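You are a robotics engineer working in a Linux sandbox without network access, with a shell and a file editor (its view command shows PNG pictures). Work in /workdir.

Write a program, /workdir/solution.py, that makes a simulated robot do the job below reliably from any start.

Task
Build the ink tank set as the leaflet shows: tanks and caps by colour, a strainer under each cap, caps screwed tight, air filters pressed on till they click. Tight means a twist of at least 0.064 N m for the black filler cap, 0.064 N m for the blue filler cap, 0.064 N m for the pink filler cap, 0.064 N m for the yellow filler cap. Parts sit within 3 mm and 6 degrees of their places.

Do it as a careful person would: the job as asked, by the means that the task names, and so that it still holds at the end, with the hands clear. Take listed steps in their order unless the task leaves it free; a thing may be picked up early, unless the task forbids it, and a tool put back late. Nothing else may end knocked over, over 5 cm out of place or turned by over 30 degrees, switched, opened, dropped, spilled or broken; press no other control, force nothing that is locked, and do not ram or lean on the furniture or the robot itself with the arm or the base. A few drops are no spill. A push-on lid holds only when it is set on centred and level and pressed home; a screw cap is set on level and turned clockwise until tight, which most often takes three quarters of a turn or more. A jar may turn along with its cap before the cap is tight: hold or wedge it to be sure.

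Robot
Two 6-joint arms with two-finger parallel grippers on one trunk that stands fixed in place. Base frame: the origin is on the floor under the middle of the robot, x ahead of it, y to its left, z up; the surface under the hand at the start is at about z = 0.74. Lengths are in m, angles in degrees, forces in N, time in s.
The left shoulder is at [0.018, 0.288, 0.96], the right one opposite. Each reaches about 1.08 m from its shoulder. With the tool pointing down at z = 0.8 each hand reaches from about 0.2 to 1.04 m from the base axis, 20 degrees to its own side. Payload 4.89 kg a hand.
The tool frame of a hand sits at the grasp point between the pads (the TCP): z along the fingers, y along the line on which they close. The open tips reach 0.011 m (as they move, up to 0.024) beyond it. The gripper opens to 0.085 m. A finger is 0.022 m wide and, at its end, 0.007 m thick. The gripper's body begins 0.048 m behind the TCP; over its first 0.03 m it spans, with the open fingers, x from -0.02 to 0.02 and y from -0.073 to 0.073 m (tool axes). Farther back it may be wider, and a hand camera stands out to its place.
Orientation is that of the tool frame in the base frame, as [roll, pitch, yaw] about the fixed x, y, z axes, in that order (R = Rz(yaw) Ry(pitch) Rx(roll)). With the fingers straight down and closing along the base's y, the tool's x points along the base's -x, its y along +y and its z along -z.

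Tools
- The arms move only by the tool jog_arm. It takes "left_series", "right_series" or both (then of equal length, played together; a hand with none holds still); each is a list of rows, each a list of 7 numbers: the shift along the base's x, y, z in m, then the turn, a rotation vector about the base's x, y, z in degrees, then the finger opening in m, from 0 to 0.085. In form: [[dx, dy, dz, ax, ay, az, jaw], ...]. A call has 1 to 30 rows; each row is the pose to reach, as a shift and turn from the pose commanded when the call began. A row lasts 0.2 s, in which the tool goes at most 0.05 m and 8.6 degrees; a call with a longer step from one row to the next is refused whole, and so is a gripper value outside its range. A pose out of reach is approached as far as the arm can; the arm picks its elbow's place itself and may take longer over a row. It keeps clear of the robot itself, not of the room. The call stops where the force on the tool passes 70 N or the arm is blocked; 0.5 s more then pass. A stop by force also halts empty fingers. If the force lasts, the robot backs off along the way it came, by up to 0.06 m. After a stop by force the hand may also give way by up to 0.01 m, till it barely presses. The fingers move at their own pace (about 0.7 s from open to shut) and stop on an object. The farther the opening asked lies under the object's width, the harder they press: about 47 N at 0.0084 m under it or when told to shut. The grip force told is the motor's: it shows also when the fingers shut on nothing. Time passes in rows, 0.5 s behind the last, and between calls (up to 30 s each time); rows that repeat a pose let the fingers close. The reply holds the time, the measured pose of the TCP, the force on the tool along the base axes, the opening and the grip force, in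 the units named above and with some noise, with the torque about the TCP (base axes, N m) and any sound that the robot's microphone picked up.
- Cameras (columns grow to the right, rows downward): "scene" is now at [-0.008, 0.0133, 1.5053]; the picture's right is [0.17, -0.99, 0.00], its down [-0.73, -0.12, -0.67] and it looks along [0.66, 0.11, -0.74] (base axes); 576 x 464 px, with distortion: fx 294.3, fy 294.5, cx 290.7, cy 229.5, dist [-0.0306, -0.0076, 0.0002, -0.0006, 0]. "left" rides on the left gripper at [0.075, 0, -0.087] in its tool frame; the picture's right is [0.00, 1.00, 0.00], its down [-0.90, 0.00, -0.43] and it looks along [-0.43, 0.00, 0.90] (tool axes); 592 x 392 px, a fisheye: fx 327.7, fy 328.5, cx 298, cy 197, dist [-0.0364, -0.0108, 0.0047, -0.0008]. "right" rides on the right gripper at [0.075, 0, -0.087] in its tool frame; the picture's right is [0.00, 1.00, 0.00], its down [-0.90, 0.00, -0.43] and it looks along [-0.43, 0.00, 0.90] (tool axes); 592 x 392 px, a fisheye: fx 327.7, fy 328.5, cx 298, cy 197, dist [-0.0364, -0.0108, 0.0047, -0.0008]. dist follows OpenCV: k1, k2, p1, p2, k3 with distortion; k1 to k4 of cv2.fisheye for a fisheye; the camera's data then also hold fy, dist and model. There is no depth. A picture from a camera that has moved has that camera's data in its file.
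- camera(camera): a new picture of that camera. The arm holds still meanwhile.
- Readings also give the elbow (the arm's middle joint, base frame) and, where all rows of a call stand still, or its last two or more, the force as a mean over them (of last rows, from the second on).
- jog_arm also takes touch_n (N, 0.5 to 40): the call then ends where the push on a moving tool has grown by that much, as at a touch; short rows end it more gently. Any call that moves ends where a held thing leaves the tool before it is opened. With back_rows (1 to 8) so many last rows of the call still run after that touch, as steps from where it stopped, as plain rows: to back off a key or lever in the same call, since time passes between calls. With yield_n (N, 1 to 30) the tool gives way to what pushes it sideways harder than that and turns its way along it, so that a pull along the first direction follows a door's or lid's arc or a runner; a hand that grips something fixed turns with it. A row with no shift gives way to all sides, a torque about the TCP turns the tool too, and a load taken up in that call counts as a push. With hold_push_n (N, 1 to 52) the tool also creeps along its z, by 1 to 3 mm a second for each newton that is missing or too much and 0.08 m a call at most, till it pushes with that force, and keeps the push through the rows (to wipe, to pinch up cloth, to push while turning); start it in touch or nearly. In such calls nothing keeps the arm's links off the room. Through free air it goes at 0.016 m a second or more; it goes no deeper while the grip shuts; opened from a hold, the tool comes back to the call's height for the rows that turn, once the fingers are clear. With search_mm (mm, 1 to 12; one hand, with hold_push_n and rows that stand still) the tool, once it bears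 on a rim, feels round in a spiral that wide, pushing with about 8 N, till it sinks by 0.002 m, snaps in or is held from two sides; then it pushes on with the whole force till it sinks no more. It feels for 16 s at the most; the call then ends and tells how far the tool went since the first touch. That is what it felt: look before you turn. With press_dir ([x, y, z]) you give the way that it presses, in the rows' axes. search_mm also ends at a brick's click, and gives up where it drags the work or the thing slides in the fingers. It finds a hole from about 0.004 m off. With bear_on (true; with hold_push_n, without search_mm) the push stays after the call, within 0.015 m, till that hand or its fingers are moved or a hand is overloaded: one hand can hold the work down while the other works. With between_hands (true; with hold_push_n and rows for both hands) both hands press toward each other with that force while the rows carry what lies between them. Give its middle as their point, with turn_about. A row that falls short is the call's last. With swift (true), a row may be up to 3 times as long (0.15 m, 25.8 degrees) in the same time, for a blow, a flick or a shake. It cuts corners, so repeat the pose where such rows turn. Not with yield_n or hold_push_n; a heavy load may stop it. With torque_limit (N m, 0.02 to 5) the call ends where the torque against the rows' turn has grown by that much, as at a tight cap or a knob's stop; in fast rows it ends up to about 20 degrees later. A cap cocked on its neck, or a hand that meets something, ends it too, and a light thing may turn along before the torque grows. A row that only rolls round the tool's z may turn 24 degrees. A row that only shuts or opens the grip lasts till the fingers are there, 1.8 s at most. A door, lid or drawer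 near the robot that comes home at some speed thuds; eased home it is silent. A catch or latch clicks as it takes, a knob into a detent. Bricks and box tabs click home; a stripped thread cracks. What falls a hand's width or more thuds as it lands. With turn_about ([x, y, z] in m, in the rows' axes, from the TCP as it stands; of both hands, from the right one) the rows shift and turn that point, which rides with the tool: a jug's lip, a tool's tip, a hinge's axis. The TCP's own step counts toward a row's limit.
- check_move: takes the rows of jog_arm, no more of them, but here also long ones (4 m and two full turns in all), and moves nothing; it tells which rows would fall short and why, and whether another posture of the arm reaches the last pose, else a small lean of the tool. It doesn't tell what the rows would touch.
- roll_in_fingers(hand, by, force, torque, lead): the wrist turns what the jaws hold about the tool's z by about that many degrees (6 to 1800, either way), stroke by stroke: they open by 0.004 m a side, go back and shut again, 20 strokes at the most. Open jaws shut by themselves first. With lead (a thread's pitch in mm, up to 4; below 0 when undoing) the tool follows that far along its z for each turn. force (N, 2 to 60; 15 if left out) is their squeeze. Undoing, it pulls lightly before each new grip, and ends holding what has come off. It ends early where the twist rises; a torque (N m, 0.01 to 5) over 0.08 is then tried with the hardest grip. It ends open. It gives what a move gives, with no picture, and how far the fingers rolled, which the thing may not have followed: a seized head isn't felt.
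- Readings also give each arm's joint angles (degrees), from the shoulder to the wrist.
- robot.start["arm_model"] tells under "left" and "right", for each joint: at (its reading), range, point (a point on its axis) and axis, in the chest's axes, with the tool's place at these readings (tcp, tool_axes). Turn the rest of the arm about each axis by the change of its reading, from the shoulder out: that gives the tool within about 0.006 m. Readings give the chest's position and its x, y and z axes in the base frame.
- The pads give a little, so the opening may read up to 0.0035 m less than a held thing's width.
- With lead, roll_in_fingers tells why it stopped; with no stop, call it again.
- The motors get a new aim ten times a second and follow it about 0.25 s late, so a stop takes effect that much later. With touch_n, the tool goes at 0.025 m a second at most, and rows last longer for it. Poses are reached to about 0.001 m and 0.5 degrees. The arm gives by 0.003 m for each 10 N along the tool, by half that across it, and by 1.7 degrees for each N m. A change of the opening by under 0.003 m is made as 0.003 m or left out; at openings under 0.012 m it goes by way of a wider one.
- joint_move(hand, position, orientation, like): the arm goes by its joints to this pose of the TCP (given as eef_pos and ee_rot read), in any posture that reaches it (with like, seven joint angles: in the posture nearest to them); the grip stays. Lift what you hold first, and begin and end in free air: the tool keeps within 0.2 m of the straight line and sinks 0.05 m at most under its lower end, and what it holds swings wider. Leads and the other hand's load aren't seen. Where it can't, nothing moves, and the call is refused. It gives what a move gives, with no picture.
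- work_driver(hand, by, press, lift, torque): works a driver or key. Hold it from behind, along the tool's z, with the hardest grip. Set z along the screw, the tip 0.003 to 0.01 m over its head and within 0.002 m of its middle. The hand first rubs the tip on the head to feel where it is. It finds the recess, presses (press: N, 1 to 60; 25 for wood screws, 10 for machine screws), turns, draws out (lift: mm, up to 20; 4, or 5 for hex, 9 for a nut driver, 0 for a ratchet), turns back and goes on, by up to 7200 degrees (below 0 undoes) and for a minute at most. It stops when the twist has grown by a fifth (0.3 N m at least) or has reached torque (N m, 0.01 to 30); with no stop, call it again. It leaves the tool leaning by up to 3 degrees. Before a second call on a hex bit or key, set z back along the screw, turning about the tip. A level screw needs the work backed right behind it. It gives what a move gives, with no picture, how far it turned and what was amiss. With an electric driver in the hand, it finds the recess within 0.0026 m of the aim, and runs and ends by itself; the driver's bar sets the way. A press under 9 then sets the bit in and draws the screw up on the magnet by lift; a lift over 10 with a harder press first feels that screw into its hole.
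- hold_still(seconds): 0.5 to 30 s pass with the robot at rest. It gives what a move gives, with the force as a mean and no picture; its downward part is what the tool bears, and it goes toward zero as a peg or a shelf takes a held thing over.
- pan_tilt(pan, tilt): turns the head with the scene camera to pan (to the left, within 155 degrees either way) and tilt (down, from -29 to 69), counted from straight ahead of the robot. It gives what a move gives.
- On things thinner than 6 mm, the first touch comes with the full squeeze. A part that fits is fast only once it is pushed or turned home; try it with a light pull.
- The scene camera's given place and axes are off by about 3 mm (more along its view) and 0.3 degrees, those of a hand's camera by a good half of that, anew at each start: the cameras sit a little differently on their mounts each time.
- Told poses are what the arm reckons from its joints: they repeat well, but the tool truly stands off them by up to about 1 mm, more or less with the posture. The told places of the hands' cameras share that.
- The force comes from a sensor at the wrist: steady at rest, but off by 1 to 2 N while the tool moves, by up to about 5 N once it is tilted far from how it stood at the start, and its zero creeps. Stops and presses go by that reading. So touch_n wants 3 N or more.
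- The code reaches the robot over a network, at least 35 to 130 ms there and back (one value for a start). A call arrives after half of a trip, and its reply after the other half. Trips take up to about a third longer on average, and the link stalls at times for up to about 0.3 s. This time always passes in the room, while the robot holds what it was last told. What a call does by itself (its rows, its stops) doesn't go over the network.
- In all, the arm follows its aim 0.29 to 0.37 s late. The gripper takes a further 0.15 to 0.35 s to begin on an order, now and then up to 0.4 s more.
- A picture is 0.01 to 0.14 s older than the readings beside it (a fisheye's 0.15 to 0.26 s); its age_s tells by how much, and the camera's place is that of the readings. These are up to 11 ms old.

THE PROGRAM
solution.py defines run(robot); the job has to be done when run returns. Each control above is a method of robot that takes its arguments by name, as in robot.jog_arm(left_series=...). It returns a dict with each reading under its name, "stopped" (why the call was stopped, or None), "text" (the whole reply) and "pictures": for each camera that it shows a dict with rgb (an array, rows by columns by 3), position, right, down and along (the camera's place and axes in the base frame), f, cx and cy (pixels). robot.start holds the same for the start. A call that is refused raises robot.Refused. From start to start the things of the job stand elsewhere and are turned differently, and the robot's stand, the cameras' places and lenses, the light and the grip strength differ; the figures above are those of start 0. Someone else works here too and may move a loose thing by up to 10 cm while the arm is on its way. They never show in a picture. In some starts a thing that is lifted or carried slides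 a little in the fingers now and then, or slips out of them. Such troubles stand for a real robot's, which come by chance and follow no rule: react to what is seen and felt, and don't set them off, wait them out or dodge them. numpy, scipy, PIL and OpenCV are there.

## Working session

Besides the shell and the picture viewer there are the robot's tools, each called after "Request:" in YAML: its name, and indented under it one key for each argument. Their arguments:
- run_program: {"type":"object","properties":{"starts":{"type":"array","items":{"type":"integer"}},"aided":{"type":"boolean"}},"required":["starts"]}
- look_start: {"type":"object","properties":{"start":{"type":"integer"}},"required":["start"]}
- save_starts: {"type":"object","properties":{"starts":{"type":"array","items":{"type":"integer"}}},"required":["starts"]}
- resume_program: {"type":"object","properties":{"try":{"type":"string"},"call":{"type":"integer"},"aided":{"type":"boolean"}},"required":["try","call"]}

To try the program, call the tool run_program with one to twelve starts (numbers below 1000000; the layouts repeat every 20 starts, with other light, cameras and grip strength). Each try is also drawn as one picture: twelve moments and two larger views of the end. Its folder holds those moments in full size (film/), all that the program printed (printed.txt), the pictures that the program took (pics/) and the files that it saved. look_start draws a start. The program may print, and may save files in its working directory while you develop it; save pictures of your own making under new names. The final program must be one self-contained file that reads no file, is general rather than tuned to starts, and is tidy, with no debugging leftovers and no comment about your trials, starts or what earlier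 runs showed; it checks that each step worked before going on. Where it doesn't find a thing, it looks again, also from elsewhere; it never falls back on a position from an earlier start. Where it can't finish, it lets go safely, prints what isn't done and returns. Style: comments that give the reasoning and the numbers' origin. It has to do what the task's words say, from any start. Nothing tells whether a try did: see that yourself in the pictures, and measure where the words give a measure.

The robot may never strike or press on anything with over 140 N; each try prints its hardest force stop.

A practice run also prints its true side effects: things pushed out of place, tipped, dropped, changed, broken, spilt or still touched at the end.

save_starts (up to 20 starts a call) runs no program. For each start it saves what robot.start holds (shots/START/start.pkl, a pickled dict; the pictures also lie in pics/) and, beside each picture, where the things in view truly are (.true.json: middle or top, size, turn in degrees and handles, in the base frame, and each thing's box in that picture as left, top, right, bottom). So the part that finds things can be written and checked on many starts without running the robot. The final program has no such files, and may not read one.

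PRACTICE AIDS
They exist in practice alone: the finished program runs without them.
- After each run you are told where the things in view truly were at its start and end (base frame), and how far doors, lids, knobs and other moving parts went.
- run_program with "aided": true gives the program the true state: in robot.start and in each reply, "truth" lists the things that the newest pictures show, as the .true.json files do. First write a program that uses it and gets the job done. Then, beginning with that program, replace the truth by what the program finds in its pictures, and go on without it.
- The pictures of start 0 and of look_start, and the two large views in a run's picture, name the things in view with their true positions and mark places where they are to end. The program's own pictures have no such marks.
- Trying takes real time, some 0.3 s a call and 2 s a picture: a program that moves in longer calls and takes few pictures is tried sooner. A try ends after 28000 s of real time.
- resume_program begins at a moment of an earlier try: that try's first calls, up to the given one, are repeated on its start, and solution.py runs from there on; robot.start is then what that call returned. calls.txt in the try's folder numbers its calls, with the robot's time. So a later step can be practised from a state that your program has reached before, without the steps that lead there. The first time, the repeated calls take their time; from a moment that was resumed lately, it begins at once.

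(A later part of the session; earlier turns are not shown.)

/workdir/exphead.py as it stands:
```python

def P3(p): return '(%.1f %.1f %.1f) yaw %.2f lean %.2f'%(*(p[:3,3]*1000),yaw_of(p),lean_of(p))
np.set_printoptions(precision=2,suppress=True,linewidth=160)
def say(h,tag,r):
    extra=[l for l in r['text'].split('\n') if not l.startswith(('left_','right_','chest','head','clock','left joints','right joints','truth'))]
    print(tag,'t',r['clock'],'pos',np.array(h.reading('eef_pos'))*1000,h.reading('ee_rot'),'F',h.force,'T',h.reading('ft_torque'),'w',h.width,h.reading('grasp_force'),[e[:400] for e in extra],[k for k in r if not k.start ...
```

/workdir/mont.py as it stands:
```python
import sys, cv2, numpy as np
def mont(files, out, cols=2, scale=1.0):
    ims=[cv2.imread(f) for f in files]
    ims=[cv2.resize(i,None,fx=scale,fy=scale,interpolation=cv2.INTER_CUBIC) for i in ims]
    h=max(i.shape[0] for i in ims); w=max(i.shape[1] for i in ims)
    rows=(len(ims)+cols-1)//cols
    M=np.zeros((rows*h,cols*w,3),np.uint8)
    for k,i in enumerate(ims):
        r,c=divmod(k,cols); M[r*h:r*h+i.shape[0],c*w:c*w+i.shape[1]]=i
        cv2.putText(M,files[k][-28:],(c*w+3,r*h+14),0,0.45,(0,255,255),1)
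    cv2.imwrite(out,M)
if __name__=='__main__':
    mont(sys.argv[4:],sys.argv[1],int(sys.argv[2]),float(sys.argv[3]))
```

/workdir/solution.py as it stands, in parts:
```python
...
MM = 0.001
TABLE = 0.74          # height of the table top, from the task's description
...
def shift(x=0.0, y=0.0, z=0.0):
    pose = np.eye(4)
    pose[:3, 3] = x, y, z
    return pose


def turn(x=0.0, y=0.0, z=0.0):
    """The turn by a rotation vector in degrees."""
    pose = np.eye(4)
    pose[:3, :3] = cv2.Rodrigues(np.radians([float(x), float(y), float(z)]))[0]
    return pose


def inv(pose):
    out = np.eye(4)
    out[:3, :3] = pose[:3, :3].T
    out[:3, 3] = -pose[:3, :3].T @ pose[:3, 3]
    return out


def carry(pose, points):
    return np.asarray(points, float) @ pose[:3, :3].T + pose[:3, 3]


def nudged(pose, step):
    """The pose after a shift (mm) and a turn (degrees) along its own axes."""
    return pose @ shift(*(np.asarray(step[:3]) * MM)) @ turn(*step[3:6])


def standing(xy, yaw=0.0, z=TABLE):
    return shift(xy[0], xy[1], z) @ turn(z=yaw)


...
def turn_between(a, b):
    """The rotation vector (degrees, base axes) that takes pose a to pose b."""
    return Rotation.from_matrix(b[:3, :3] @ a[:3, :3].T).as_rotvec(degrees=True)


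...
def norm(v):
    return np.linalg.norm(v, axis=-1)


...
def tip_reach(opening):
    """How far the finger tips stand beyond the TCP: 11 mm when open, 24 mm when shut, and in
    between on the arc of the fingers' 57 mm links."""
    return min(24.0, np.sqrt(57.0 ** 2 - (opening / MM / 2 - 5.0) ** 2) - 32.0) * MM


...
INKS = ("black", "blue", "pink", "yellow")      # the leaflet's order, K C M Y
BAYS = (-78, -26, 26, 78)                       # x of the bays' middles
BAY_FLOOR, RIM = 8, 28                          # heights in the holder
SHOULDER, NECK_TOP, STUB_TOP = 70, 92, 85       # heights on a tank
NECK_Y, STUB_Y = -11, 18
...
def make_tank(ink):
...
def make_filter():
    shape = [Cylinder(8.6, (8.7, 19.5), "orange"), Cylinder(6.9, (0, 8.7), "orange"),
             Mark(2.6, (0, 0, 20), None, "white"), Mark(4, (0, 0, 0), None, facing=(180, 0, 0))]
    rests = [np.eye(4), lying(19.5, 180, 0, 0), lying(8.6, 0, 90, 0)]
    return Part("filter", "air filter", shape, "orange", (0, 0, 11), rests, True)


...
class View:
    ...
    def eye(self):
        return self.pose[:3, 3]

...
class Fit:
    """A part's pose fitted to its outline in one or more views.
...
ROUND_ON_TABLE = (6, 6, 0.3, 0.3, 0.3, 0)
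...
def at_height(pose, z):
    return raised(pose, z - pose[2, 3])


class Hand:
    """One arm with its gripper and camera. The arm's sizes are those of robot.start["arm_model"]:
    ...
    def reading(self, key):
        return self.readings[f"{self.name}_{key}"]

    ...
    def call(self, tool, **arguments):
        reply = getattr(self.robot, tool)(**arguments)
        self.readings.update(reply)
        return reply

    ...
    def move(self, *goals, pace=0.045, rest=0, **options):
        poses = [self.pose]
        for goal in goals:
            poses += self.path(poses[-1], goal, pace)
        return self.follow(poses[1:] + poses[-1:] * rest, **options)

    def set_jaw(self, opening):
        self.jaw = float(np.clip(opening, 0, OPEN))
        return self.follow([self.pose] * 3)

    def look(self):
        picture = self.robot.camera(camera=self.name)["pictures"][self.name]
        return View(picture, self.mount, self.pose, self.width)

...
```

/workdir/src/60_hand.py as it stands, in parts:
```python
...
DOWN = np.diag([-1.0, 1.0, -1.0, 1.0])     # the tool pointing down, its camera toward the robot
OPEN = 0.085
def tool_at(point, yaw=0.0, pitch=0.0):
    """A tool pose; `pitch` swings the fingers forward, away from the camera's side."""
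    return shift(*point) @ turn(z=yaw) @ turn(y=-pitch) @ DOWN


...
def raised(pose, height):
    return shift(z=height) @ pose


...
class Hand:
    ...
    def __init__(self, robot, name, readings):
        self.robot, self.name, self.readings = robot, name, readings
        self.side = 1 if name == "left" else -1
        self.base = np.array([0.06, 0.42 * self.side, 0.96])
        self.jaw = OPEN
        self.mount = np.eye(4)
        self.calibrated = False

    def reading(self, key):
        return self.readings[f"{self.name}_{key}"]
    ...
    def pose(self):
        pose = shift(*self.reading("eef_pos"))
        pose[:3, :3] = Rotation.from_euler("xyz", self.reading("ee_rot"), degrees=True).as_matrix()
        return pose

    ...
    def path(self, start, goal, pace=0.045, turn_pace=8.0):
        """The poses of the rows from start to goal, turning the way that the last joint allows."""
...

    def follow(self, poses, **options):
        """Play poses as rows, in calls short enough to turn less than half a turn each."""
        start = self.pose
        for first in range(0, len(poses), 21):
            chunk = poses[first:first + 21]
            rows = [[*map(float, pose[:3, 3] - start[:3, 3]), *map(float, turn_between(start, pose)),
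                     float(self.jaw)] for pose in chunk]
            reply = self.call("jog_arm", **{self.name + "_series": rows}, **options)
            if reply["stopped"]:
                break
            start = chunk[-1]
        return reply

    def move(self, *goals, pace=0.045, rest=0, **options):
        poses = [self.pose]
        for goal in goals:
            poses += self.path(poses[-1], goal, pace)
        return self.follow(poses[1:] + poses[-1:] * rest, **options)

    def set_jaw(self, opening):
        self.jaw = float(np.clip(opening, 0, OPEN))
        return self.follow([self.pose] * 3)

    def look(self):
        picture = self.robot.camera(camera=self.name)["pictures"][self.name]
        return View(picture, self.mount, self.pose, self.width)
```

```bash
cd /workdir && cut -c1-700 runs/006_start0/printed.txt
```

```text
axis 0
[[ 0.   1.1  1.   1.   1.6  1.6  1.6  1.6  0.8  0.8  0.8 -0.2]
 [ 0.   0.3  0.3  0.3  0.5  0.4  0.4  0.4  0.2  0.3  0.3 -0.1]
 [ 0.   0.   0.1  0.1 -0.1  0.   0.   0.   0.   0.   0.   0. ]]
axis 1
[[ 0.   0.  -0.1 -0.1 -0.1  0.7  0.6  0.6  0.6  0.6  0.6  0.9]
 [ 0.   0.   1.1  1.1  1.1  1.8  1.6  1.7  0.8  0.9  0.8 -0.2]
 [ 0.   0.   0.   0.   0.  -0.1  0.1  0.   0.   0.   0.   0.1]]
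axis 2
[[ 0.   0.   0.   0.1  0.1  0.1  0.1  0.1  0.1 -0.2 -0.2 -0.2]
 [ 0.   0.   0.  -0.3 -0.3 -0.3 -0.3 -0.3 -0.3 -0.1  0.   0. ]
 [ 0.   0.   0.   1.1  1.   1.1  1.   1.   1.1  0.   0.   0. ]]
black cap 0.9069767441860465 [-0.93  0.47  0.    0.01 -0.01  0.  ]
grip t 324.1 pos [657.    7.  776.8] [-179.9, 0.1, -173.7] F [-0.6 -0.7  0.7] T [0.13, -0.11, 0.0] w 0.0288 22.9 [] []
 held 0.86 50 [-0.73  0.58  0.67 -0.03  0.11  0.  ]
 mouth tcp [667.41 232.42 876.6 ] roll 101.08520536933656
align t 330.8 pos [666.9 232.8 886.2] [179.9, -0.3, -83.8] F [0.2 1.1 0.6] T [-0.16, -0.01, 0.0] w 0.0288 22.8 [] []
on t 335.2 pos [667.5 232.4 868.6] [179.8, -0.3, -83.8] F [0.  0.  0.9] T [0.02, -0.08, -0.01] w 0.0288 22.5 ["stopped in row 19 (left hand): the force on the tool changed by as much as was asked; the commanded pose now lies on the row's line, as far along as the tool got"] []
turn t 336.7 pos [667.6 232.  868.2] [-180.0, -0.1, -107.9] F [-1.3  0.   4.7] T [-0.02, -0.09, 0.0] w 0.0288 22.9 [] []
turn t 338.1 pos [667.7 231.3 867.9] [-180.0, 0.2, -131.8] F [-1.  -0.2  4.2] T [0.07, 0.02, 0.02] w 0.0288 22.8 [] []
turn t 339.5 pos [667.5 231.3 867.7] [179.9, 0.1, -155.6] F [-1.1  0.   4.4] T [0.03, 0.04, 0.02] w 0.0288 22.0 [] []
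turn t 340.9 pos [667.5 231.5 867.5] [179.9, 0.1, -179.8] F [-1.4  0.6  4.7] T [-0.03, 0.01, 0.03] w 0.0288 22.3 [] []
turn t 342.3 pos [667.3 231.5 867.3] [179.8, 0.1, 156.2] F [-1.4  0.3  4.6] T [0.01, 0.0, 0.01] w 0.0288 22.2 [] []
turn t 343.7 pos [667.5 231.5 867.1] [179.8, 0.1, 132.4] F [-1.7  0.3  4.7] T [0.02, -0.03, 0.02] w 0.0288 22.6 [] []
turn t 345.1 pos [667.7 231.5 866.9] [179.8, 0.0, 108.4] F [-1.7  0.6  5. ] T [-0.04, -0.05, 0.01] w 0.0288 22.5 [] []
turn t 346.5 pos [668.  231.7 866.8] [179.8, 0.0, 84.3] F [-1.2  0.7  4.7] T [-0.05, 0.02, 0.0] w 0.0288 22.1 [] []
turn t 347.9 pos [668.2 231.7 866.6] [179.8, 0.0, 60.3] F [-0.7  0.4  5.2] T [0.0, 0.07, 0.01] w 0.0288 23.0 [] []
['clock: 347.9', 'left_eef_pos: [0.6682, 0.2317, 0.8666]', 'left_ee_rot: [179.8, 0.0, 60.3]', 'left_contact_force: [-0.7, 0.4, 5.2]', 'left_ft_torque: [0.0, 0.07, 0.01]', 'left_gripper_width: 0.0288', 'left_grasp_force: 23.0', 'left_joint angles: [5.0, 28.3, 0.0, 96.9, 125.3, 89.9, -114.7]', 'left_elbow: [0.26, 0.3949, 1.334]', 'right_eef_pos: [0.6532, -0.3145, 1.0515]', 'right_ee_rot: [180.0, 0.0, 179.9]', 'right_contact_force: [-0.4, 0.3, -0.1]', 'right_ft_torque: [-0.05, -0.05, 0.0]', 'right_gripper_width: 0.0851', 'right_grasp_force: 0.1', 'right_joint angles: [-2.8, 14.1, 0.0, 87.5, 101.6, 90.0, -2.7]', 'right_elbow: [0.163, -0.4179, 1.372]', "left joints allow a turn about the tool's z
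open t 350.3 pos [668.2 231.7 866.6] [179.8, 0.0, 60.3] F [0.3 0.  0.6] T [0.01, 0.03, 0.0] w 0.04 0.0 [] []
blue cap 1.0 [-1.55  0.08 -0.01 -0.01 -0.02  0.  ]
grip t 360.0 pos [ 607.9 -220.1  919.2] [-179.7, 0.1, 172.1] F [0.1 0.3 0.5] T [-0.04, -0.01, 0.01] w 0.0239 0.1 [] []
 held 0.0 0 [0. 0. 0. 0. 0. 0.]
 mouth tcp [672.84 180.71 876.6 ] roll 105.66565407080122
align t 366.1 pos [672.6 181.1 887.1] [179.7, 0.2, -84.0] F [ 0.6  0.  -0.4] T [0.01, 0.06, -0.01] w 0.0239 0.0 [] []
on t 372.9 pos [673.  180.6 856.6] [-179.8, 0.1, -84.0] F [ 0.  -0.2  0.4] T [0.04, -0.02, 0.01] w 0.0239 0.1 [] []
roll t 385.7 pos [673.  180.5 856.6] [-179.8, -0.3, -87.8] F [ 0.   0.4 -0.3] T [-0.04, -0.03, 0.0] w 0.032 0.0 ['fingers rolled: 1.0', 'strokes: 2', 'stopped: the twist at the wrist rose to the torque asked for'] ['fingers rolled', 'strokes']
open t 387.4 pos [673.  180.5 856.6] [-179.8, -0.3, -87.8] F [-0.2  0.5 -0.3] T [-0.06, -0.06, 0.0] w 0.04 0.1 [] []
pink cap 0.9534883720930233 [-0.87  0.39  0.03  0.01 -0.    0.  ]
grip t 396.7 pos [561.8  15.2 776.8] [180.0, 0.1, -173.8] F [-0.2  0.3 -0.1] T [-0.06, -0.07, 0.0] w 0.0284 18.2 [] []
 held 1.0 48 [-0.74  0.45  1.03 -0.03 -1.35  0.  ]
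 mouth tcp [678.28 128.99 876.6 ] roll 109.9818984924554
align t 403.2 pos [678.9 128.9 886.4] [-180.0, -0.1, -83.7] F [0.7 0.  0.5] T [-0.01, 0.09, 0.0] w 0.0284 17.8 [] []
on t 404.9 pos [678.8 129.  884.8] [-180.0, -0.1, -83.7] F [0.7 0.3 1.3] T [-0.04, 0.09, -0.01] w 0.0284 18.6 ["stopped in row 5 (left hand): the force on the tool changed by as much as was asked; the commanded pose now lies on the row's line, as far along as the tool got"] []
turn t 413.1 pos [677.4 127.9 875.5] [180.0, 0.2, 106.2] F [-2.3 -1.   9.3] T [-0.11, 0.26, 0.03] w 0.0284 18.3 [] []
turn t 416.3 pos [678.1 128.5 867.5] [179.8, 0.3, 26.3] F [-2.  -0.8  6.5] T [0.08, 0.12, 0.0] w 0.0284 18.0 [] []
still t 417.9 pos [678.1 128.5 867.5] [179.8, 0.3, 26.3] F [-2.2 -0.7  6.8] T [0.06, 0.09, 0.01] w 0.0284 18.0 [] []
open t 420.1 pos [678.  128.5 867.6] [179.8, 0.3, 26.3] F [ 0.3 -0.5  0.4] T [0.08, 0.04, -0.01] w 0.04 0.0 [] []
yellow cap 0.9767441860465116 [-0.09 -0.03  0.01 -0.01 -0.    0.  ]
grip t 434.1 pos [ 590.  -173.1  776.8] [180.0, 0.1, -174.2] F [-0.4 -0.1  0.2] T [-0.01, -0.08, -0.02] w 0.0284 18.1 [] []
 held 0.9791666666666666 48 [-0.71  0.92  1.21 -0.06 -1.    0.  ]
 mouth tcp [683.71  77.28 876.6 ] roll 114.01724511300847
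align t 440.7 pos [684.   77.2 886.2] [180.0, 0.1, -83.9] F [0.4 0.  0.2] T [0.0, 0.03, 0.0] w 0.0284 18.4 [] []
on t 442.4 pos [683.9  77.3 884.8] [180.0, 0.1, -83.9] F [ 1.3 -0.2  1.5] T [0.04, 0.17, -0.01] w 0.0284 18.3 ["stopped in row 5 (left hand): the force on the tool changed by as much as was asked; the commanded pose now lies on the row's line, as far along as the tool got"] []
roll t 478.6 pos [681.7  77.1 887. ] [179.7, 0.5, -174.4] F [0.5 0.3 0.2] T [-0.03, 0.03, 0.01] w 0.0 38.3 ['fingers rolled: 450.0', 'strokes: 3', 'stopped: the grip shut on nothing'] ['fingers rolled', 'strokes']
open t 480.9 pos [681.7  77.1 887. ] [179.7, 0.5, -174.4] F [0.1 0.5 0.3] T [-0.06, -0.02, 0.01] w 0.04 0.1 [] []
```

```bash
cd /workdir && grep -n -E " (347\.9|348\.|350\.3|35[0-9]\.)" runs/006_start0/calls.txt; grep -o "left joints allow.*" runs/006_start0/printed.txt | cut -c1-400; python3 mont.py v/m.png 3 1.0 $(ls runs/006_start0/pics/*left.png | head -12)
```

```text
218:218 347.9 s jog_arm
219:219 348.0 s camera
220:220 350.3 s jog_arm
221:221 351.7 s jog_arm
222:222 351.8 s camera
223:223 355.8 s jog_arm
224:224 356.8 s jog_arm
225:225 356.9 s camera
226:226 357.9 s jog_arm
left joints allow a turn about the tool's z of: [60.0, -290.0]", 'chest position: [0.0, 0.0, 0.9601]', 'chest axes: [[1.0, 0.0, 0.0001], [0.0, 1.0, 0.0], [-0.0001, 0.0, 1.0]]', 'head pan, tilt: [9.6, 47.7]']
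```

View /workdir/v/m.png

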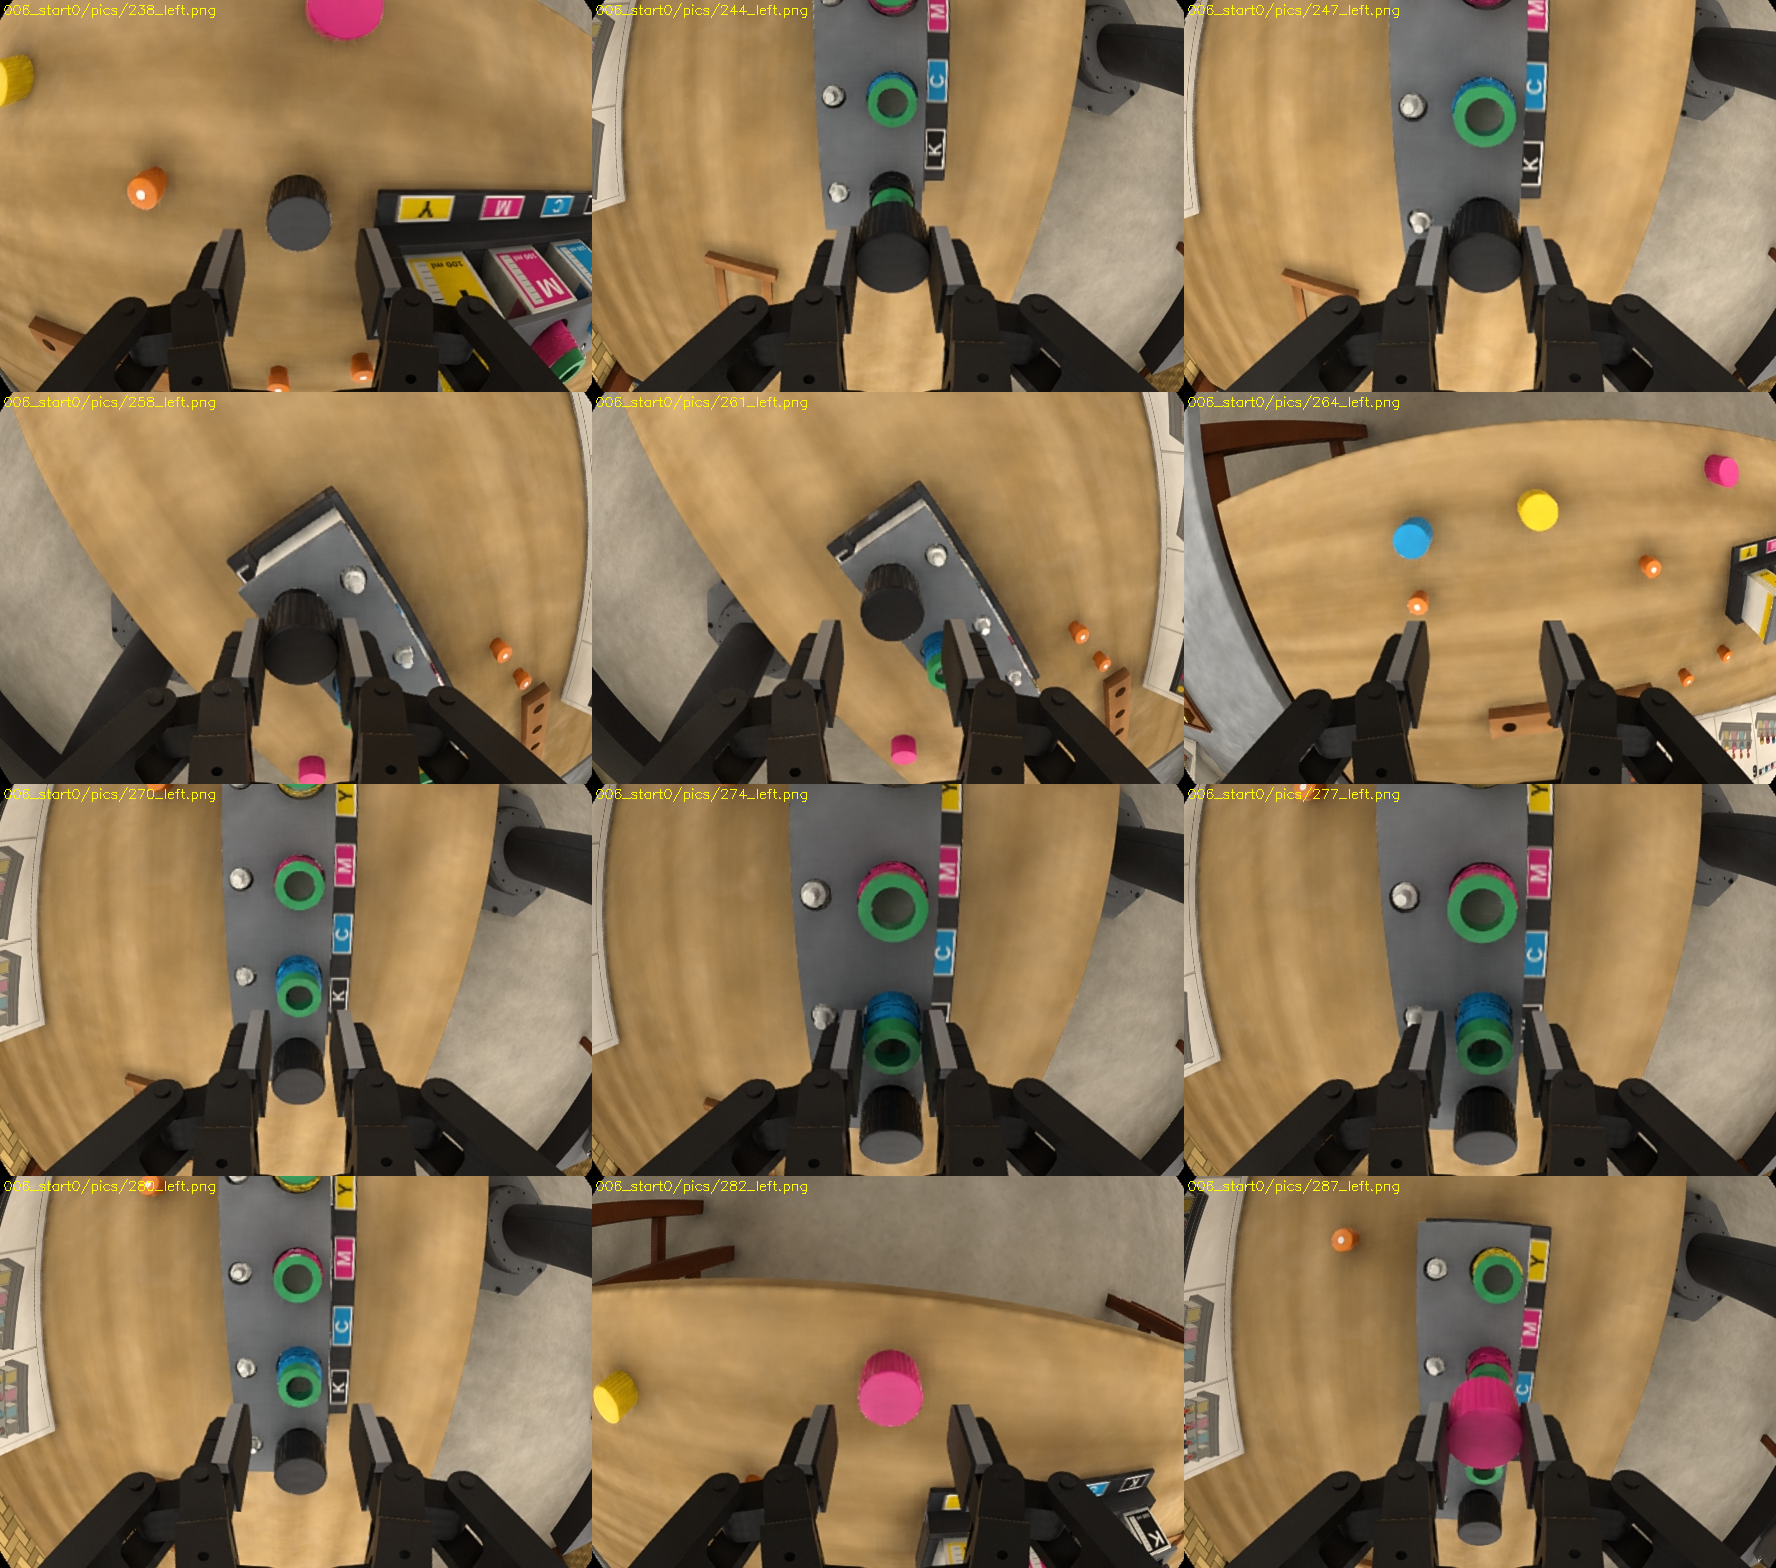

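```bash
cd /workdir && cat > exp4.py <<'E'
def raw(L,row,n=1,**k):
    return L.call('jog_arm',left_series=[[*[float(c)*(i+1)/n for c in row],L.jaw] for i in range(n)],**k)
def tz(L,n=4):
    return [L.call('hold_still',seconds=0.5)['left_ft_torque'][2] for _ in range(n)]
def run(robot):
    R=dict(robot.start); L=Hand(robot,'left',R)
    print('zero',tz(L,8))
    total=216
    for stroke in range(3):
        L.set_jaw(0.036)
        back=(135-L.reading('joint angles')[6]) if stroke else 250
        raw(L,[0,0,0,0,0,back/2],7); say(L,'back',raw(L,[0,0,0,0,0,back/2],7))
        say(L,'grip',L.set_jaw(0.022))
        for k in range(12):
            r=raw(L,[0,0,0,0,0,-20],5,hold_push_n=8,torque_limit=0.08); total+=20
            say(L,'turn %d'%total,r)
            if r['stopped']: break
        if r['stopped']: break
    print('held',tz(L))
    r=robot.camera(camera='left'); print([t for t in r.get('truth',[]) if 'cap' in t['name']])
    for k in range(14):
        r=raw(L,[0,0,0,0,0,-3],2,hold_push_n=15); say(L,'more',r)
    print('held',tz(L))
    L.look()
    say(L,'open',L.set_jaw(0.04))
    L.move(at_height(L.pose,0.90),rest=2); L.look()
E
cat src/*.py exphead.py exp4.py > solution.py
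```

```text
(no output)
```

Request:
resume_program:
  try: "006_start0"
  call: 218
  aided: true

```text
start 0: the program ran to its end; ended at 460 s after 72 calls; force stops 0; side effects: none; picture: runs/007_start0/film.png
truly, at the start (base frame, m): tank holder middle [0.678, 0.155, 0.754], turned -84.0 degrees; black ink tank middle [0.63, 0.548, 0.786], turned 97.0 degrees; ink strainer middle [0.781, -0.078, 0.752], turned 9.0 degrees; blue ink tank middle [0.606, 0.433, 0.786], turned 88.0 degrees; ink strainer middle [0.73, -0.121, 0.752], turned 31.0 degrees; pink ink tank middle [0.796, 0.602, 0.786], turned 67.0 degrees; ink strainer middle [0.692, -0.19, 0.752], turned 135.0 degrees; yellow ink tank middle [0.694, 0.378, 0.786], turned 11.0 degrees; ink strainer middle [0.646, -0.17, 0.752], turned -168.0 degrees; tank cover plate middle [0.814, 0.429, 0.754], turned -97.0 degrees; black filler cap middle [0.658, 0.007, 0.752], turned 28.0 degrees; air filter middle [0.787, 0.068, 0.75], turned -91.0 degrees; blue filler cap middle [0.601, -0.275, 0.752], turned -45.0 degrees; air filter middle [0.809, 0.007, 0.75], turned 83.0 degrees; pink filler cap middle [0.562, 0.015, 0.752], turned -165.0 degrees; air filter middle [0.653, -0.07, 0.75], turned 175.0 degrees
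truly, at the end (base frame, m): tank holder middle [0.678, 0.155, 0.754], turned -84.0 degrees; black ink tank middle [0.679, 0.233, 0.794], turned -84.0 degrees; blue ink tank middle [0.685, 0.182, 0.794], turned -84.0 degrees; ink strainer middle [0.674, 0.181, 0.835], turned 31.0 degrees; pink ink tank middle [0.69, 0.13, 0.794], turned -84.0 degrees; ink strainer middle [0.679, 0.129, 0.835], turned 135.0 degrees; yellow ink tank middle [0.695, 0.078, 0.794], turned -84.0 degrees; ink strainer middle [0.684, 0.078, 0.835], turned -168.0 degrees; tank cover plate middle [0.687, 0.156, 0.82], turned -85.0 degrees; black filler cap middle [0.668, 0.232, 0.838], turned 118.0 degrees; air filter middle [0.787, 0.068, 0.75], turned -91.0 degrees; blue filler cap middle [0.601, -0.275, 0.752], turned -45.0 degrees; air filter middle [0.809, 0.007, 0.75], turned 83.0 degrees; pink filler cap middle [0.562, 0.015, 0.752], turned -165.0 degrees; air filter middle [0.653, -0.07, 0.75], turned 175.0 degrees; yellow filler cap middle [0.591, -0.173, 0.752], turned -71.0 degrees
.3 231.8 852.6] [-180.0, -0.1, -62.5] F [0.6 0.1 1.6] T [-0.02, 0.08, -0.03] w 0.0288 27.7 ['stopped in row 4 (left hand): the torque grew by the amount asked; the commanded pose is now the measured one'] []
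held [-0.02, -0.02, -0.02, -0.02]
[{'name': 'black filler cap', 'centre': [0.668, 0.232, 0.838], 'size': [0.029, 0.029, 0.025], 'yaw': 130.0, 'tilt': 0, 'foot_top_z': [0.826, 0.851]}, {'name': 'blue filler cap', 'centre': [0.601, -0.275, 0.752], 'size': [0.029, 0.029, 0.025], 'yaw': -45.0, 'tilt': 0, 'foot_top_z': [0.74, 0.765]}, {'name': 'pink filler cap', 'centre': [0.562, 0.015, 0.752], 'size': [0.029, 0.029, 0.025], 'yaw': -165.0, 'tilt': 0, 'foot_top_z': [0.74, 0.765]}]
more t 435.3 pos [668.4 231.7 852.4] [180.0, 0.0, -65.1] F [-4.   0.2 15.1] T [0.08, 0.07, 0.1] w 0.0288 27.8 [] []
more t 436.5 pos [668.4 231.6 852.3] [-180.0, 0.0, -68.1] F [-4.3  1.2 15.8] T [-0.06, 0.06, 0.12] w 0.0288 28.1 [] []
more t 437.7 pos [668.4 231.6 852.3] [-180.0, 0.0, -71.0] F [-3.6  0.6 15.5] T [0.0, 0.17, 0.1] w 0.0288 28.1 [] []
more t 438.9 pos [668.4 231.6 852.3] [-180.0, 0.0, -74.0] F [-3.8  0.3 14.2] T [0.04, 0.08, 0.1] w 0.0288 28.2 [] []
more t 440.1 pos [668.4 231.6 852.1] [-179.9, 0.0, -76.9] F [-3.3  1.1 14.6] T [-0.02, 0.21, 0.24] w 0.0288 28.0 [] []
more t 441.3 pos [668.1 231.7 851.4] [-179.9, 0.0, -80.0] F [-4.   0.5 12.3] T [-0.03, 0.04, 0.25] w 0.0288 28.1 [] []
more t 442.5 pos [668.2 231.5 850.9] [-179.8, -0.1, -82.9] F [-3.2  0.4 12.1] T [0.02, 0.12, 0.2] w 0.0288 28.7 [] []
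more t 443.7 pos [668.3 231.6 850. ] [-179.8, -0.2, -86.3] F [-2.8  0.2 13.1] T [-0.07, 0.12, 0.15] w 0.0288 27.5 [] []
more t 444.9 pos [668.4 231.5 849.4] [-180.0, -0.3, -89.1] F [-3.3 -1.8 13.6] T [0.0, -0.05, 0.24] w 0.0288 27.8 [] []
more t 446.1 pos [668.3 231.5 849. ] [-179.9, -0.1, -92.1] F [-2.6 -1.4 12.3] T [-0.05, 0.09, 0.22] w 0.0284 25.9 [] []
more t 447.3 pos [668.1 231.6 848.5] [-179.8, -0.2, -95.1] F [-2.8 -0.6 15. ] T [-0.18, 0.09, 0.2] w 0.0284 25.9 [] []
more t 448.5 pos [668.1 231.5 848. ] [-179.7, -0.1, -98.1] F [-3.1 -1.3 14.4] T [-0.09, 0.01, 0.22] w 0.0284 24.7 [] []
more t 449.7 pos [668.3 231.3 847.5] [-179.9, -0.1, -100.9] F [-3.9  0.  14.7] T [0.03, 0.02, 0.33] w 0.0284 24.6 [] []
more t 450.9 pos [668.2 231.4 847.1] [-179.8, -0.1, -103.4] F [-2.8 -0.6 13.2] T [0.08, 0.13, 0.39] w 0.0284 25.7 [] []
held [0.39, 0.38, 0.37, 0.36]
open t 457.9 pos [668.1 231.4 847.2] [-179.9, -0.1, -103.2] F [-0.8 -0.1 -0.1] T [0.04, -0.04, 0.02] w 0.0403 0.1 [] []
```

```bash
cd /workdir && cut -c1-500 runs/007_start0/printed.txt
```

```text
zero [0.01, 0.01, 0.01, 0.01, 0.01, 0.01, 0.02, 0.01]
back t 363.4 pos [668.2 232.  864. ] [179.8, 0.1, -50.0] F [-0.1  0.3 -0.4] T [-0.03, -0.04, 0.03] w 0.036 0.1 [] []
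grip t 366.1 pos [668.1 232.  864. ] [179.8, 0.1, -49.9] F [-0.2  0.4 -0.1] T [-0.05, -0.05, 0.03] w 0.0288 27.5 [] []
turn 236 t 367.9 pos [668.1 231.8 863.5] [-179.8, 0.1, -69.9] F [-1.6  0.8  6.7] T [-0.08, 0.03, 0.01] w 0.0288 27.8 [] []
turn 256 t 369.8 pos [668.2 231.7 863.3] [-179.9, 0.2, -90.0] F [-1.8  0.4  6.7] T [-0.03, 0.0, 0.02] w 0.0288 27.5 [] []
turn 276 t 371.7 pos [668.2 231.8 863.2] [-179.8, 0.1, -109.9] F [0.7 1.3 6.2] T [-0.12, 0.01, 0.01] w 0.0288 28.0 [] []
turn 296 t 373.5 pos [668.3 231.7 863. ] [-179.8, 0.1, -129.9] F [1.  0.7 8.6] T [-0.03, 0.11, 0.02] w 0.0288 28.1 [] []
turn 316 t 375.3 pos [668.4 231.8 862.8] [-179.7, 0.1, -149.9] F [-0.9 -1.4  8.2] T [-0.02, 0.08, 0.0] w 0.0288 27.9 [] []
turn 336 t 377.1 pos [668.3 231.8 862.6] [-179.7, 0.2, -169.9] F [-1.  -0.5  8.3] T [-0.12, 0.06, 0.02] w 0.0288 28.1 [] []
turn 356 t 378.9 pos [668.3 231.8 862.5] [-179.8, 0.2, 170.1] F [-1.2 -0.9  8.1] T [-0.16, 0.05, 0.03] w 0.0288 27.6 [] []
turn 376 t 380.7 pos [668.3 231.7 862.3] [-179.9, 0.2, 150.1] F [-2.4 -1.2  8.9] T [-0.09, -0.07, 0.03] w 0.0288 28.6 [] []
turn 396 t 382.5 pos [668.4 231.8 862. ] [-179.9, 0.2, 130.2] F [-0.9 -1.5  8.5] T [-0.06, 0.15, 0.02] w 0.0288 27.4 [] []
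turn 416 t 384.3 pos [668.4 231.7 861.9] [-180.0, 0.1, 110.2] F [-1.5 -1.9  8.7] T [-0.02, 0.08, 0.01] w 0.0288 27.8 [] []
turn 436 t 386.1 pos [668.2 231.7 861.7] [-180.0, 0.1, 90.0] F [-1.4 -1.2  6.6] T [-0.08, -0.01, 0.01] w 0.0288 28.5 [] []
turn 456 t 387.9 pos [668.2 231.6 861.5] [180.0, 0.1, 70.1] F [-2.9 -0.1  9.1] T [0.07, -0.05, 0.02] w 0.0288 27.8 [] []
back t 394.5 pos [667.8 231.9 857.9] [179.8, -0.1, -49.9] F [ 0.  -0.1  0.2] T [0.01, -0.04, 0.01] w 0.036 0.0 [] []
grip t 396.3 pos [667.7 231.9 858. ] [179.8, -0.1, -49.9] F [ 0.3 -0.1  0.3] T [0.02, 0.02, 0.0] w 0.0284 27.5 [] []
turn 476 t 398.1 pos [668.  231.8 857.7] [179.9, -0.1, -69.9] F [-1.3  0.   8.8] T [0.07, 0.15, -0.01] w 0.0284 27.6 [] []
turn 496 t 400.3 pos [668.1 231.6 857.4] [179.8, -0.1, -89.9] F [-0.7  0.8  6.8] T [-0.05, 0.14, 0.02] w 0.0284 27.5 [] []
turn 516 t 402.1 pos [668.2 231.6 857.3] [179.9, -0.1, -109.9] F [-2.3  0.9  6.9] T [-0.08, -0.08, 0.03] w 0.0284 27.6 [] []
turn 536 t 403.9 pos [668.2 231.6 857.1] [179.9, 0.0, -130.0] F [-1.9  1.   8.7] T [-0.08, 0.05, 0.01] w 0.0284 28.0 [] []
turn 556 t 405.7 pos [668.3 231.5 856.9] [179.8, 0.0, -150.0] F [-1.5  0.4  8.2] T [0.0, 0.1, 0.01] w 0.0284 28.0 [] []
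turn 576 t 407.5 pos [668.2 231.7 856.9] [179.9, 0.0, -169.9] F [-1.4 -0.4  6.4] T [0.05, 0.04, 0.02] w 0.0284 27.8 [] []
turn 596 t 409.3 pos [668.3 231.5 856.7] [179.9, 0.0, 170.1] F [-2.  -0.2  6.5] T [0.06, -0.01, 0.02] w 0.0284 27.7 [] []
turn 616 t 411.1 pos [668.3 231.5 856.5] [179.8, 0.1, 150.2] F [-1.7  0.4  8.7] T [0.0, 0.14, 0.01] w 0.0284 27.6 [] []
turn 636 t 412.9 pos [668.3 231.8 856.4] [179.8, 0.2, 130.1] F [-2.2 -1.3  6.3] T [-0.04, -0.01, 0.02] w 0.0284 27.9 [] []
turn 656 t 414.7 pos [668.3 231.7 856.3] [179.8, 0.1, 110.1] F [-2.  -0.5  5.8] T [-0.14, 0.02, 0.0] w 0.0284 27.9 [] []
turn 676 t 416.5 pos [668.3 231.7 856.1] [179.7, 0.1, 90.0] F [-1.8 -1.6  5.8] T [0.01, 0.05, 0.01] w 0.0284 27.8 [] []
turn 696 t 418.3 pos [668.3 231.7 856. ] [179.7, 0.0, 70.0] F [-1.4 -1.1  7.3] T [-0.03, 0.16, 0.03] w 0.0284 27.9 [] []
back t 424.9 pos [668.  232.  852.7] [179.9, -0.1, -49.9] F [-0.2  0.   0.1] T [-0.01, -0.05, -0.01] w 0.0364 0.0 [] []
grip t 427.4 pos [668.  231.9 852.7] [179.9, -0.1, -49.9] F [-0.1 -0.2  0.2] T [0.02, -0.04, -0.01] w 0.0288 27.8 [] []
turn 716 t 429.5 pos [668.3 231.8 852.6] [-180.0, -0.1, -62.5] F [0.6 0.1 1.6] T [-0.02, 0.08, -0.03] w 0.0288 27.7 ['stopped in row 4 (left hand): the torque grew by the amount asked; the commanded pose is now the measured one'] []
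held [-0.02, -0.02, -0.02, -0.02]
[{'name': 'black filler cap', 'centre': [0.668, 0.232, 0.838], 'size': [0.029, 0.029, 0.025], 'yaw': 130.0, 'tilt': 0, 'foot_top_z': [0.826, 0.851]}, {'name': 'blue filler cap', 'centre': [0.601, -0.275, 0.752], 'size': [0.029, 0.029, 0.025], 'yaw': -45.0, 'tilt': 0, 'foot_top_z': [0.74, 0.765]}, {'name': 'pink filler cap', 'centre': [0.562, 0.015, 0.752], 'size': [0.029, 0.029, 0.025], 'yaw': -165.0, 'tilt': 0, 'foot_top_z': [0.74, 0.765]}]
more t 435.3 pos [668.4 231.7 852.4] [180.0, 0.0, -65.1] F [-4.   0.2 15.1] T [0.08, 0.07, 0.1] w 0.0288 27.8 [] []
more t 436.5 pos [668.4 231.6 852.3] [-180.0, 0.0, -68.1] F [-4.3  1.2 15.8] T [-0.06, 0.06, 0.12] w 0.0288 28.1 [] []
more t 437.7 pos [668.4 231.6 852.3] [-180.0, 0.0, -71.0] F [-3.6  0.6 15.5] T [0.0, 0.17, 0.1] w 0.0288 28.1 [] []
more t 438.9 pos [668.4 231.6 852.3] [-180.0, 0.0, -74.0] F [-3.8  0.3 14.2] T [0.04, 0.08, 0.1] w 0.0288 28.2 [] []
more t 440.1 pos [668.4 231.6 852.1] [-179.9, 0.0, -76.9] F [-3.3  1.1 14.6] T [-0.02, 0.21, 0.24] w 0.0288 28.0 [] []
more t 441.3 pos [668.1 231.7 851.4] [-179.9, 0.0, -80.0] F [-4.   0.5 12.3] T [-0.03, 0.04, 0.25] w 0.0288 28.1 [] []
more t 442.5 pos [668.2 231.5 850.9] [-179.8, -0.1, -82.9] F [-3.2  0.4 12.1] T [0.02, 0.12, 0.2] w 0.0288 28.7 [] []
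more t 443.7 pos [668.3 231.6 850. ] [-179.8, -0.2, -86.3] F [-2.8  0.2 13.1] T [-0.07, 0.12, 0.15] w 0.0288 27.5 [] []
more t 444.9 pos [668.4 231.5 849.4] [-180.0, -0.3, -89.1] F [-3.3 -1.8 13.6] T [0.0, -0.05, 0.24] w 0.0288 27.8 [] []
more t 446.1 pos [668.3 231.5 849. ] [-179.9, -0.1, -92.1] F [-2.6 -1.4 12.3] T [-0.05, 0.09, 0.22] w 0.0284 25.9 [] []
more t 447.3 pos [668.1 231.6 848.5] [-179.8, -0.2, -95.1] F [-2.8 -0.6 15. ] T [-0.18, 0.09, 0.2] w 0.0284 25.9 [] []
more t 448.5 pos [668.1 231.5 848. ] [-179.7, -0.1, -98.1] F [-3.1 -1.3 14.4] T [-0.09, 0.01, 0.22] w 0.0284 24.7 [] []
more t 449.7 pos [668.3 231.3 847.5] [-179.9, -0.1, -100.9] F [-3.9  0.  14.7] T [0.03, 0.02, 0.33] w 0.0284 24.6 [] []
more t 450.9 pos [668.2 231.4 847.1] [-179.8, -0.1, -103.4] F [-2.8 -0.6 13.2] T [0.08, 0.13, 0.39] w 0.0284 25.7 [] []
held [0.39, 0.38, 0.37, 0.36]
open t 457.9 pos [668.1 231.4 847.2] [-179.9, -0.1, -103.2] F [-0.8 -0.1 -0.1] T [0.04, -0.04, 0.02] w 0.0403 0.1 [] []
```

```bash
cd /workdir && python3 - <<'E'
s=open('src/60_hand.py').read()
a=s.index('    def follow(self'); b=s.index('    def look(self')
s=s[:a]+'''    def follow(self, poses, **options):
        """Play poses as rows, in calls short enough to turn less than half a turn each."""
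        for first in range(0, len(poses), 21):
            chunk = poses[first:first + 21]
            rows = [[*map(float, pose[:3, 3] - self.aim[:3, 3]),
                     *map(float, turn_between(self.aim, pose)), float(self.jaw)] for pose in chunk]
            reply = self.call("jog_arm", **{self.name + "_series": rows}, **options)
            if not reply["stopped"]:
                self.reckon(chunk[-1])
            elif "row's line" in reply["stopped"]:
                self.reckon(min(chunk, key=lambda pose: norm(pose[:3, 3] - self.pose[:3, 3])))
                break
            else:
                self.aim = self.pose
                break
        return reply

    def reckon(self, expected):
        """Rows count from the commanded pose, which isn't told. The joints move in steps of about
        1 mm or 0.5 degrees, so a smaller miss says little about it; a larger one is believed."""
        give = np.where(np.abs(self.force) > 3, self.force, 0) * [0.15 * MM, 0.15 * MM, 0.3 * MM]
        miss = self.pose[:3, 3] - give - expected[:3, 3]
        twist = turn_between(expected, self.pose)
        self.aim = turn(*twist * np.where(np.abs(twist) > 0.8, 1, 0.2)) @ expected
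        self.aim[:3, 3] = expected[:3, 3] + miss * np.where(np.abs(miss) > 1.2 * MM, 1, 0.2)

    def move(self, *goals, pace=0.045, rest=0, **options):
        poses = [self.aim]
        for goal in goals:
            poses += self.path(poses[-1], goal, pace)
        return self.follow(poses[1:] + poses[-1:] * rest, **options)

    def set_jaw(self, opening):
        self.jaw = float(np.clip(opening, 0, OPEN))
        return self.follow([self.aim] * 3)

'''+s[b:]
s=s.replace("        self.calibrated = False\n","        self.calibrated = False\n        self.aim = self.pose\n")
open('src/60_hand.py','w').write(s)
E
cat > exp5.py <<'E'
def run(robot):
    R=dict(robot.start); L=Hand(robot,'left',R); L.jaw=0.04; Rh=Hand(robot,'right',R)
    say(Rh,'park',Rh.move(tool_at([0.45,-0.55,1.05],0)))
    L.mount=nudged(np.eye(4),[-1.0,-0.4,2.2,-0.2,0.18,0])
    H=standing((0.687,0.156),-84)
    spots=[(0.787,0.068),(0.809,0.007),(0.653,-0.07),(0.661,-0.284)]
    for k,(ink,bx,xy) in enumerate(zip(INKS,BAYS,spots)):
        s=make_filter(); s.pose=standing(xy)
        g=shift(z=0.0105+tip_reach(0.017))@turn(z=6)@DOWN
        L.jaw=0.032
        say(L,'over',L.move(at_height(L.aim,0.92),at_height(s.pose@g,0.92),raised(s.pose@g,0.03),rest=2))
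        if norm(L.pose[:2,3]-xy)>0.01: continue
        f=Fit([L.look()],s.shape,s.pose,ROUND_ON_TABLE); print('filter',f.score,f.step); s.pose=shift(*f.pose[:2,3],TABLE)
        say(L,'down',L.move(s.pose@g,pace=0.01)); print(P3(s.pose@g))
        say(L,'grip',L.set_jaw(0.010))
        L.move(at_height(L.aim,0.91))
        tank=make_tank(ink); tank.pose=H@shift(bx*MM,0,BAY_FLOOR*MM)
        tip=carry(tank.pose,[0,STUB_Y*MM,STUB_TOP*MM]); goal=shift(*tip)@g
        L.move(at_height(goal,0.91),raised(goal,0.012),rest=2)
        f=Fit([L.look()],s.shape,L.pose@inv(g),(3,1,2,1,5,0)); print(' held',f.score,f.count,f.step)
        if k==2: goal=shift(0.0015,0)@goal
        if k==3: goal=shift(0,0.0025)@goal
        say(L,'align',L.move(raised(goal,0.004))); print(P3(goal))
        say(L,'on',L.move(raised(goal,-0.015),pace=0.001,touch_n=4))
        if k!=1:
            for n in (8,12,16,20):
                r=L.follow([L.aim]*5,hold_push_n=n); say(L,'push %d'%n,r)
                if 'click' in r['text']: break
        L.look()
        L.move(raised(L.pose,0.0))
        say(L,'open',L.set_jaw(0.028))
        L.move(at_height(L.aim,0.885),rest=2); L.look()
        L.set_jaw(0.0)
        say(L,'touch',L.move(at_height(L.aim,0.86),pace=0.001,touch_n=4))
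        for n in (10,20,30,40,50):
            r=L.follow([L.aim]*5,hold_push_n=n); say(L,'tip %d'%n,r)
            if 'click' in r['text']: break
        L.jaw=0.03
        L.move(at_height(L.aim,0.90),rest=2); L.look()
E
cat src/*.py exphead.py exp5.py > solution.py; tail -2 runs/007_start0/calls.txt
```

```text
289 459.6 s jog_arm
290 459.7 s camera
```

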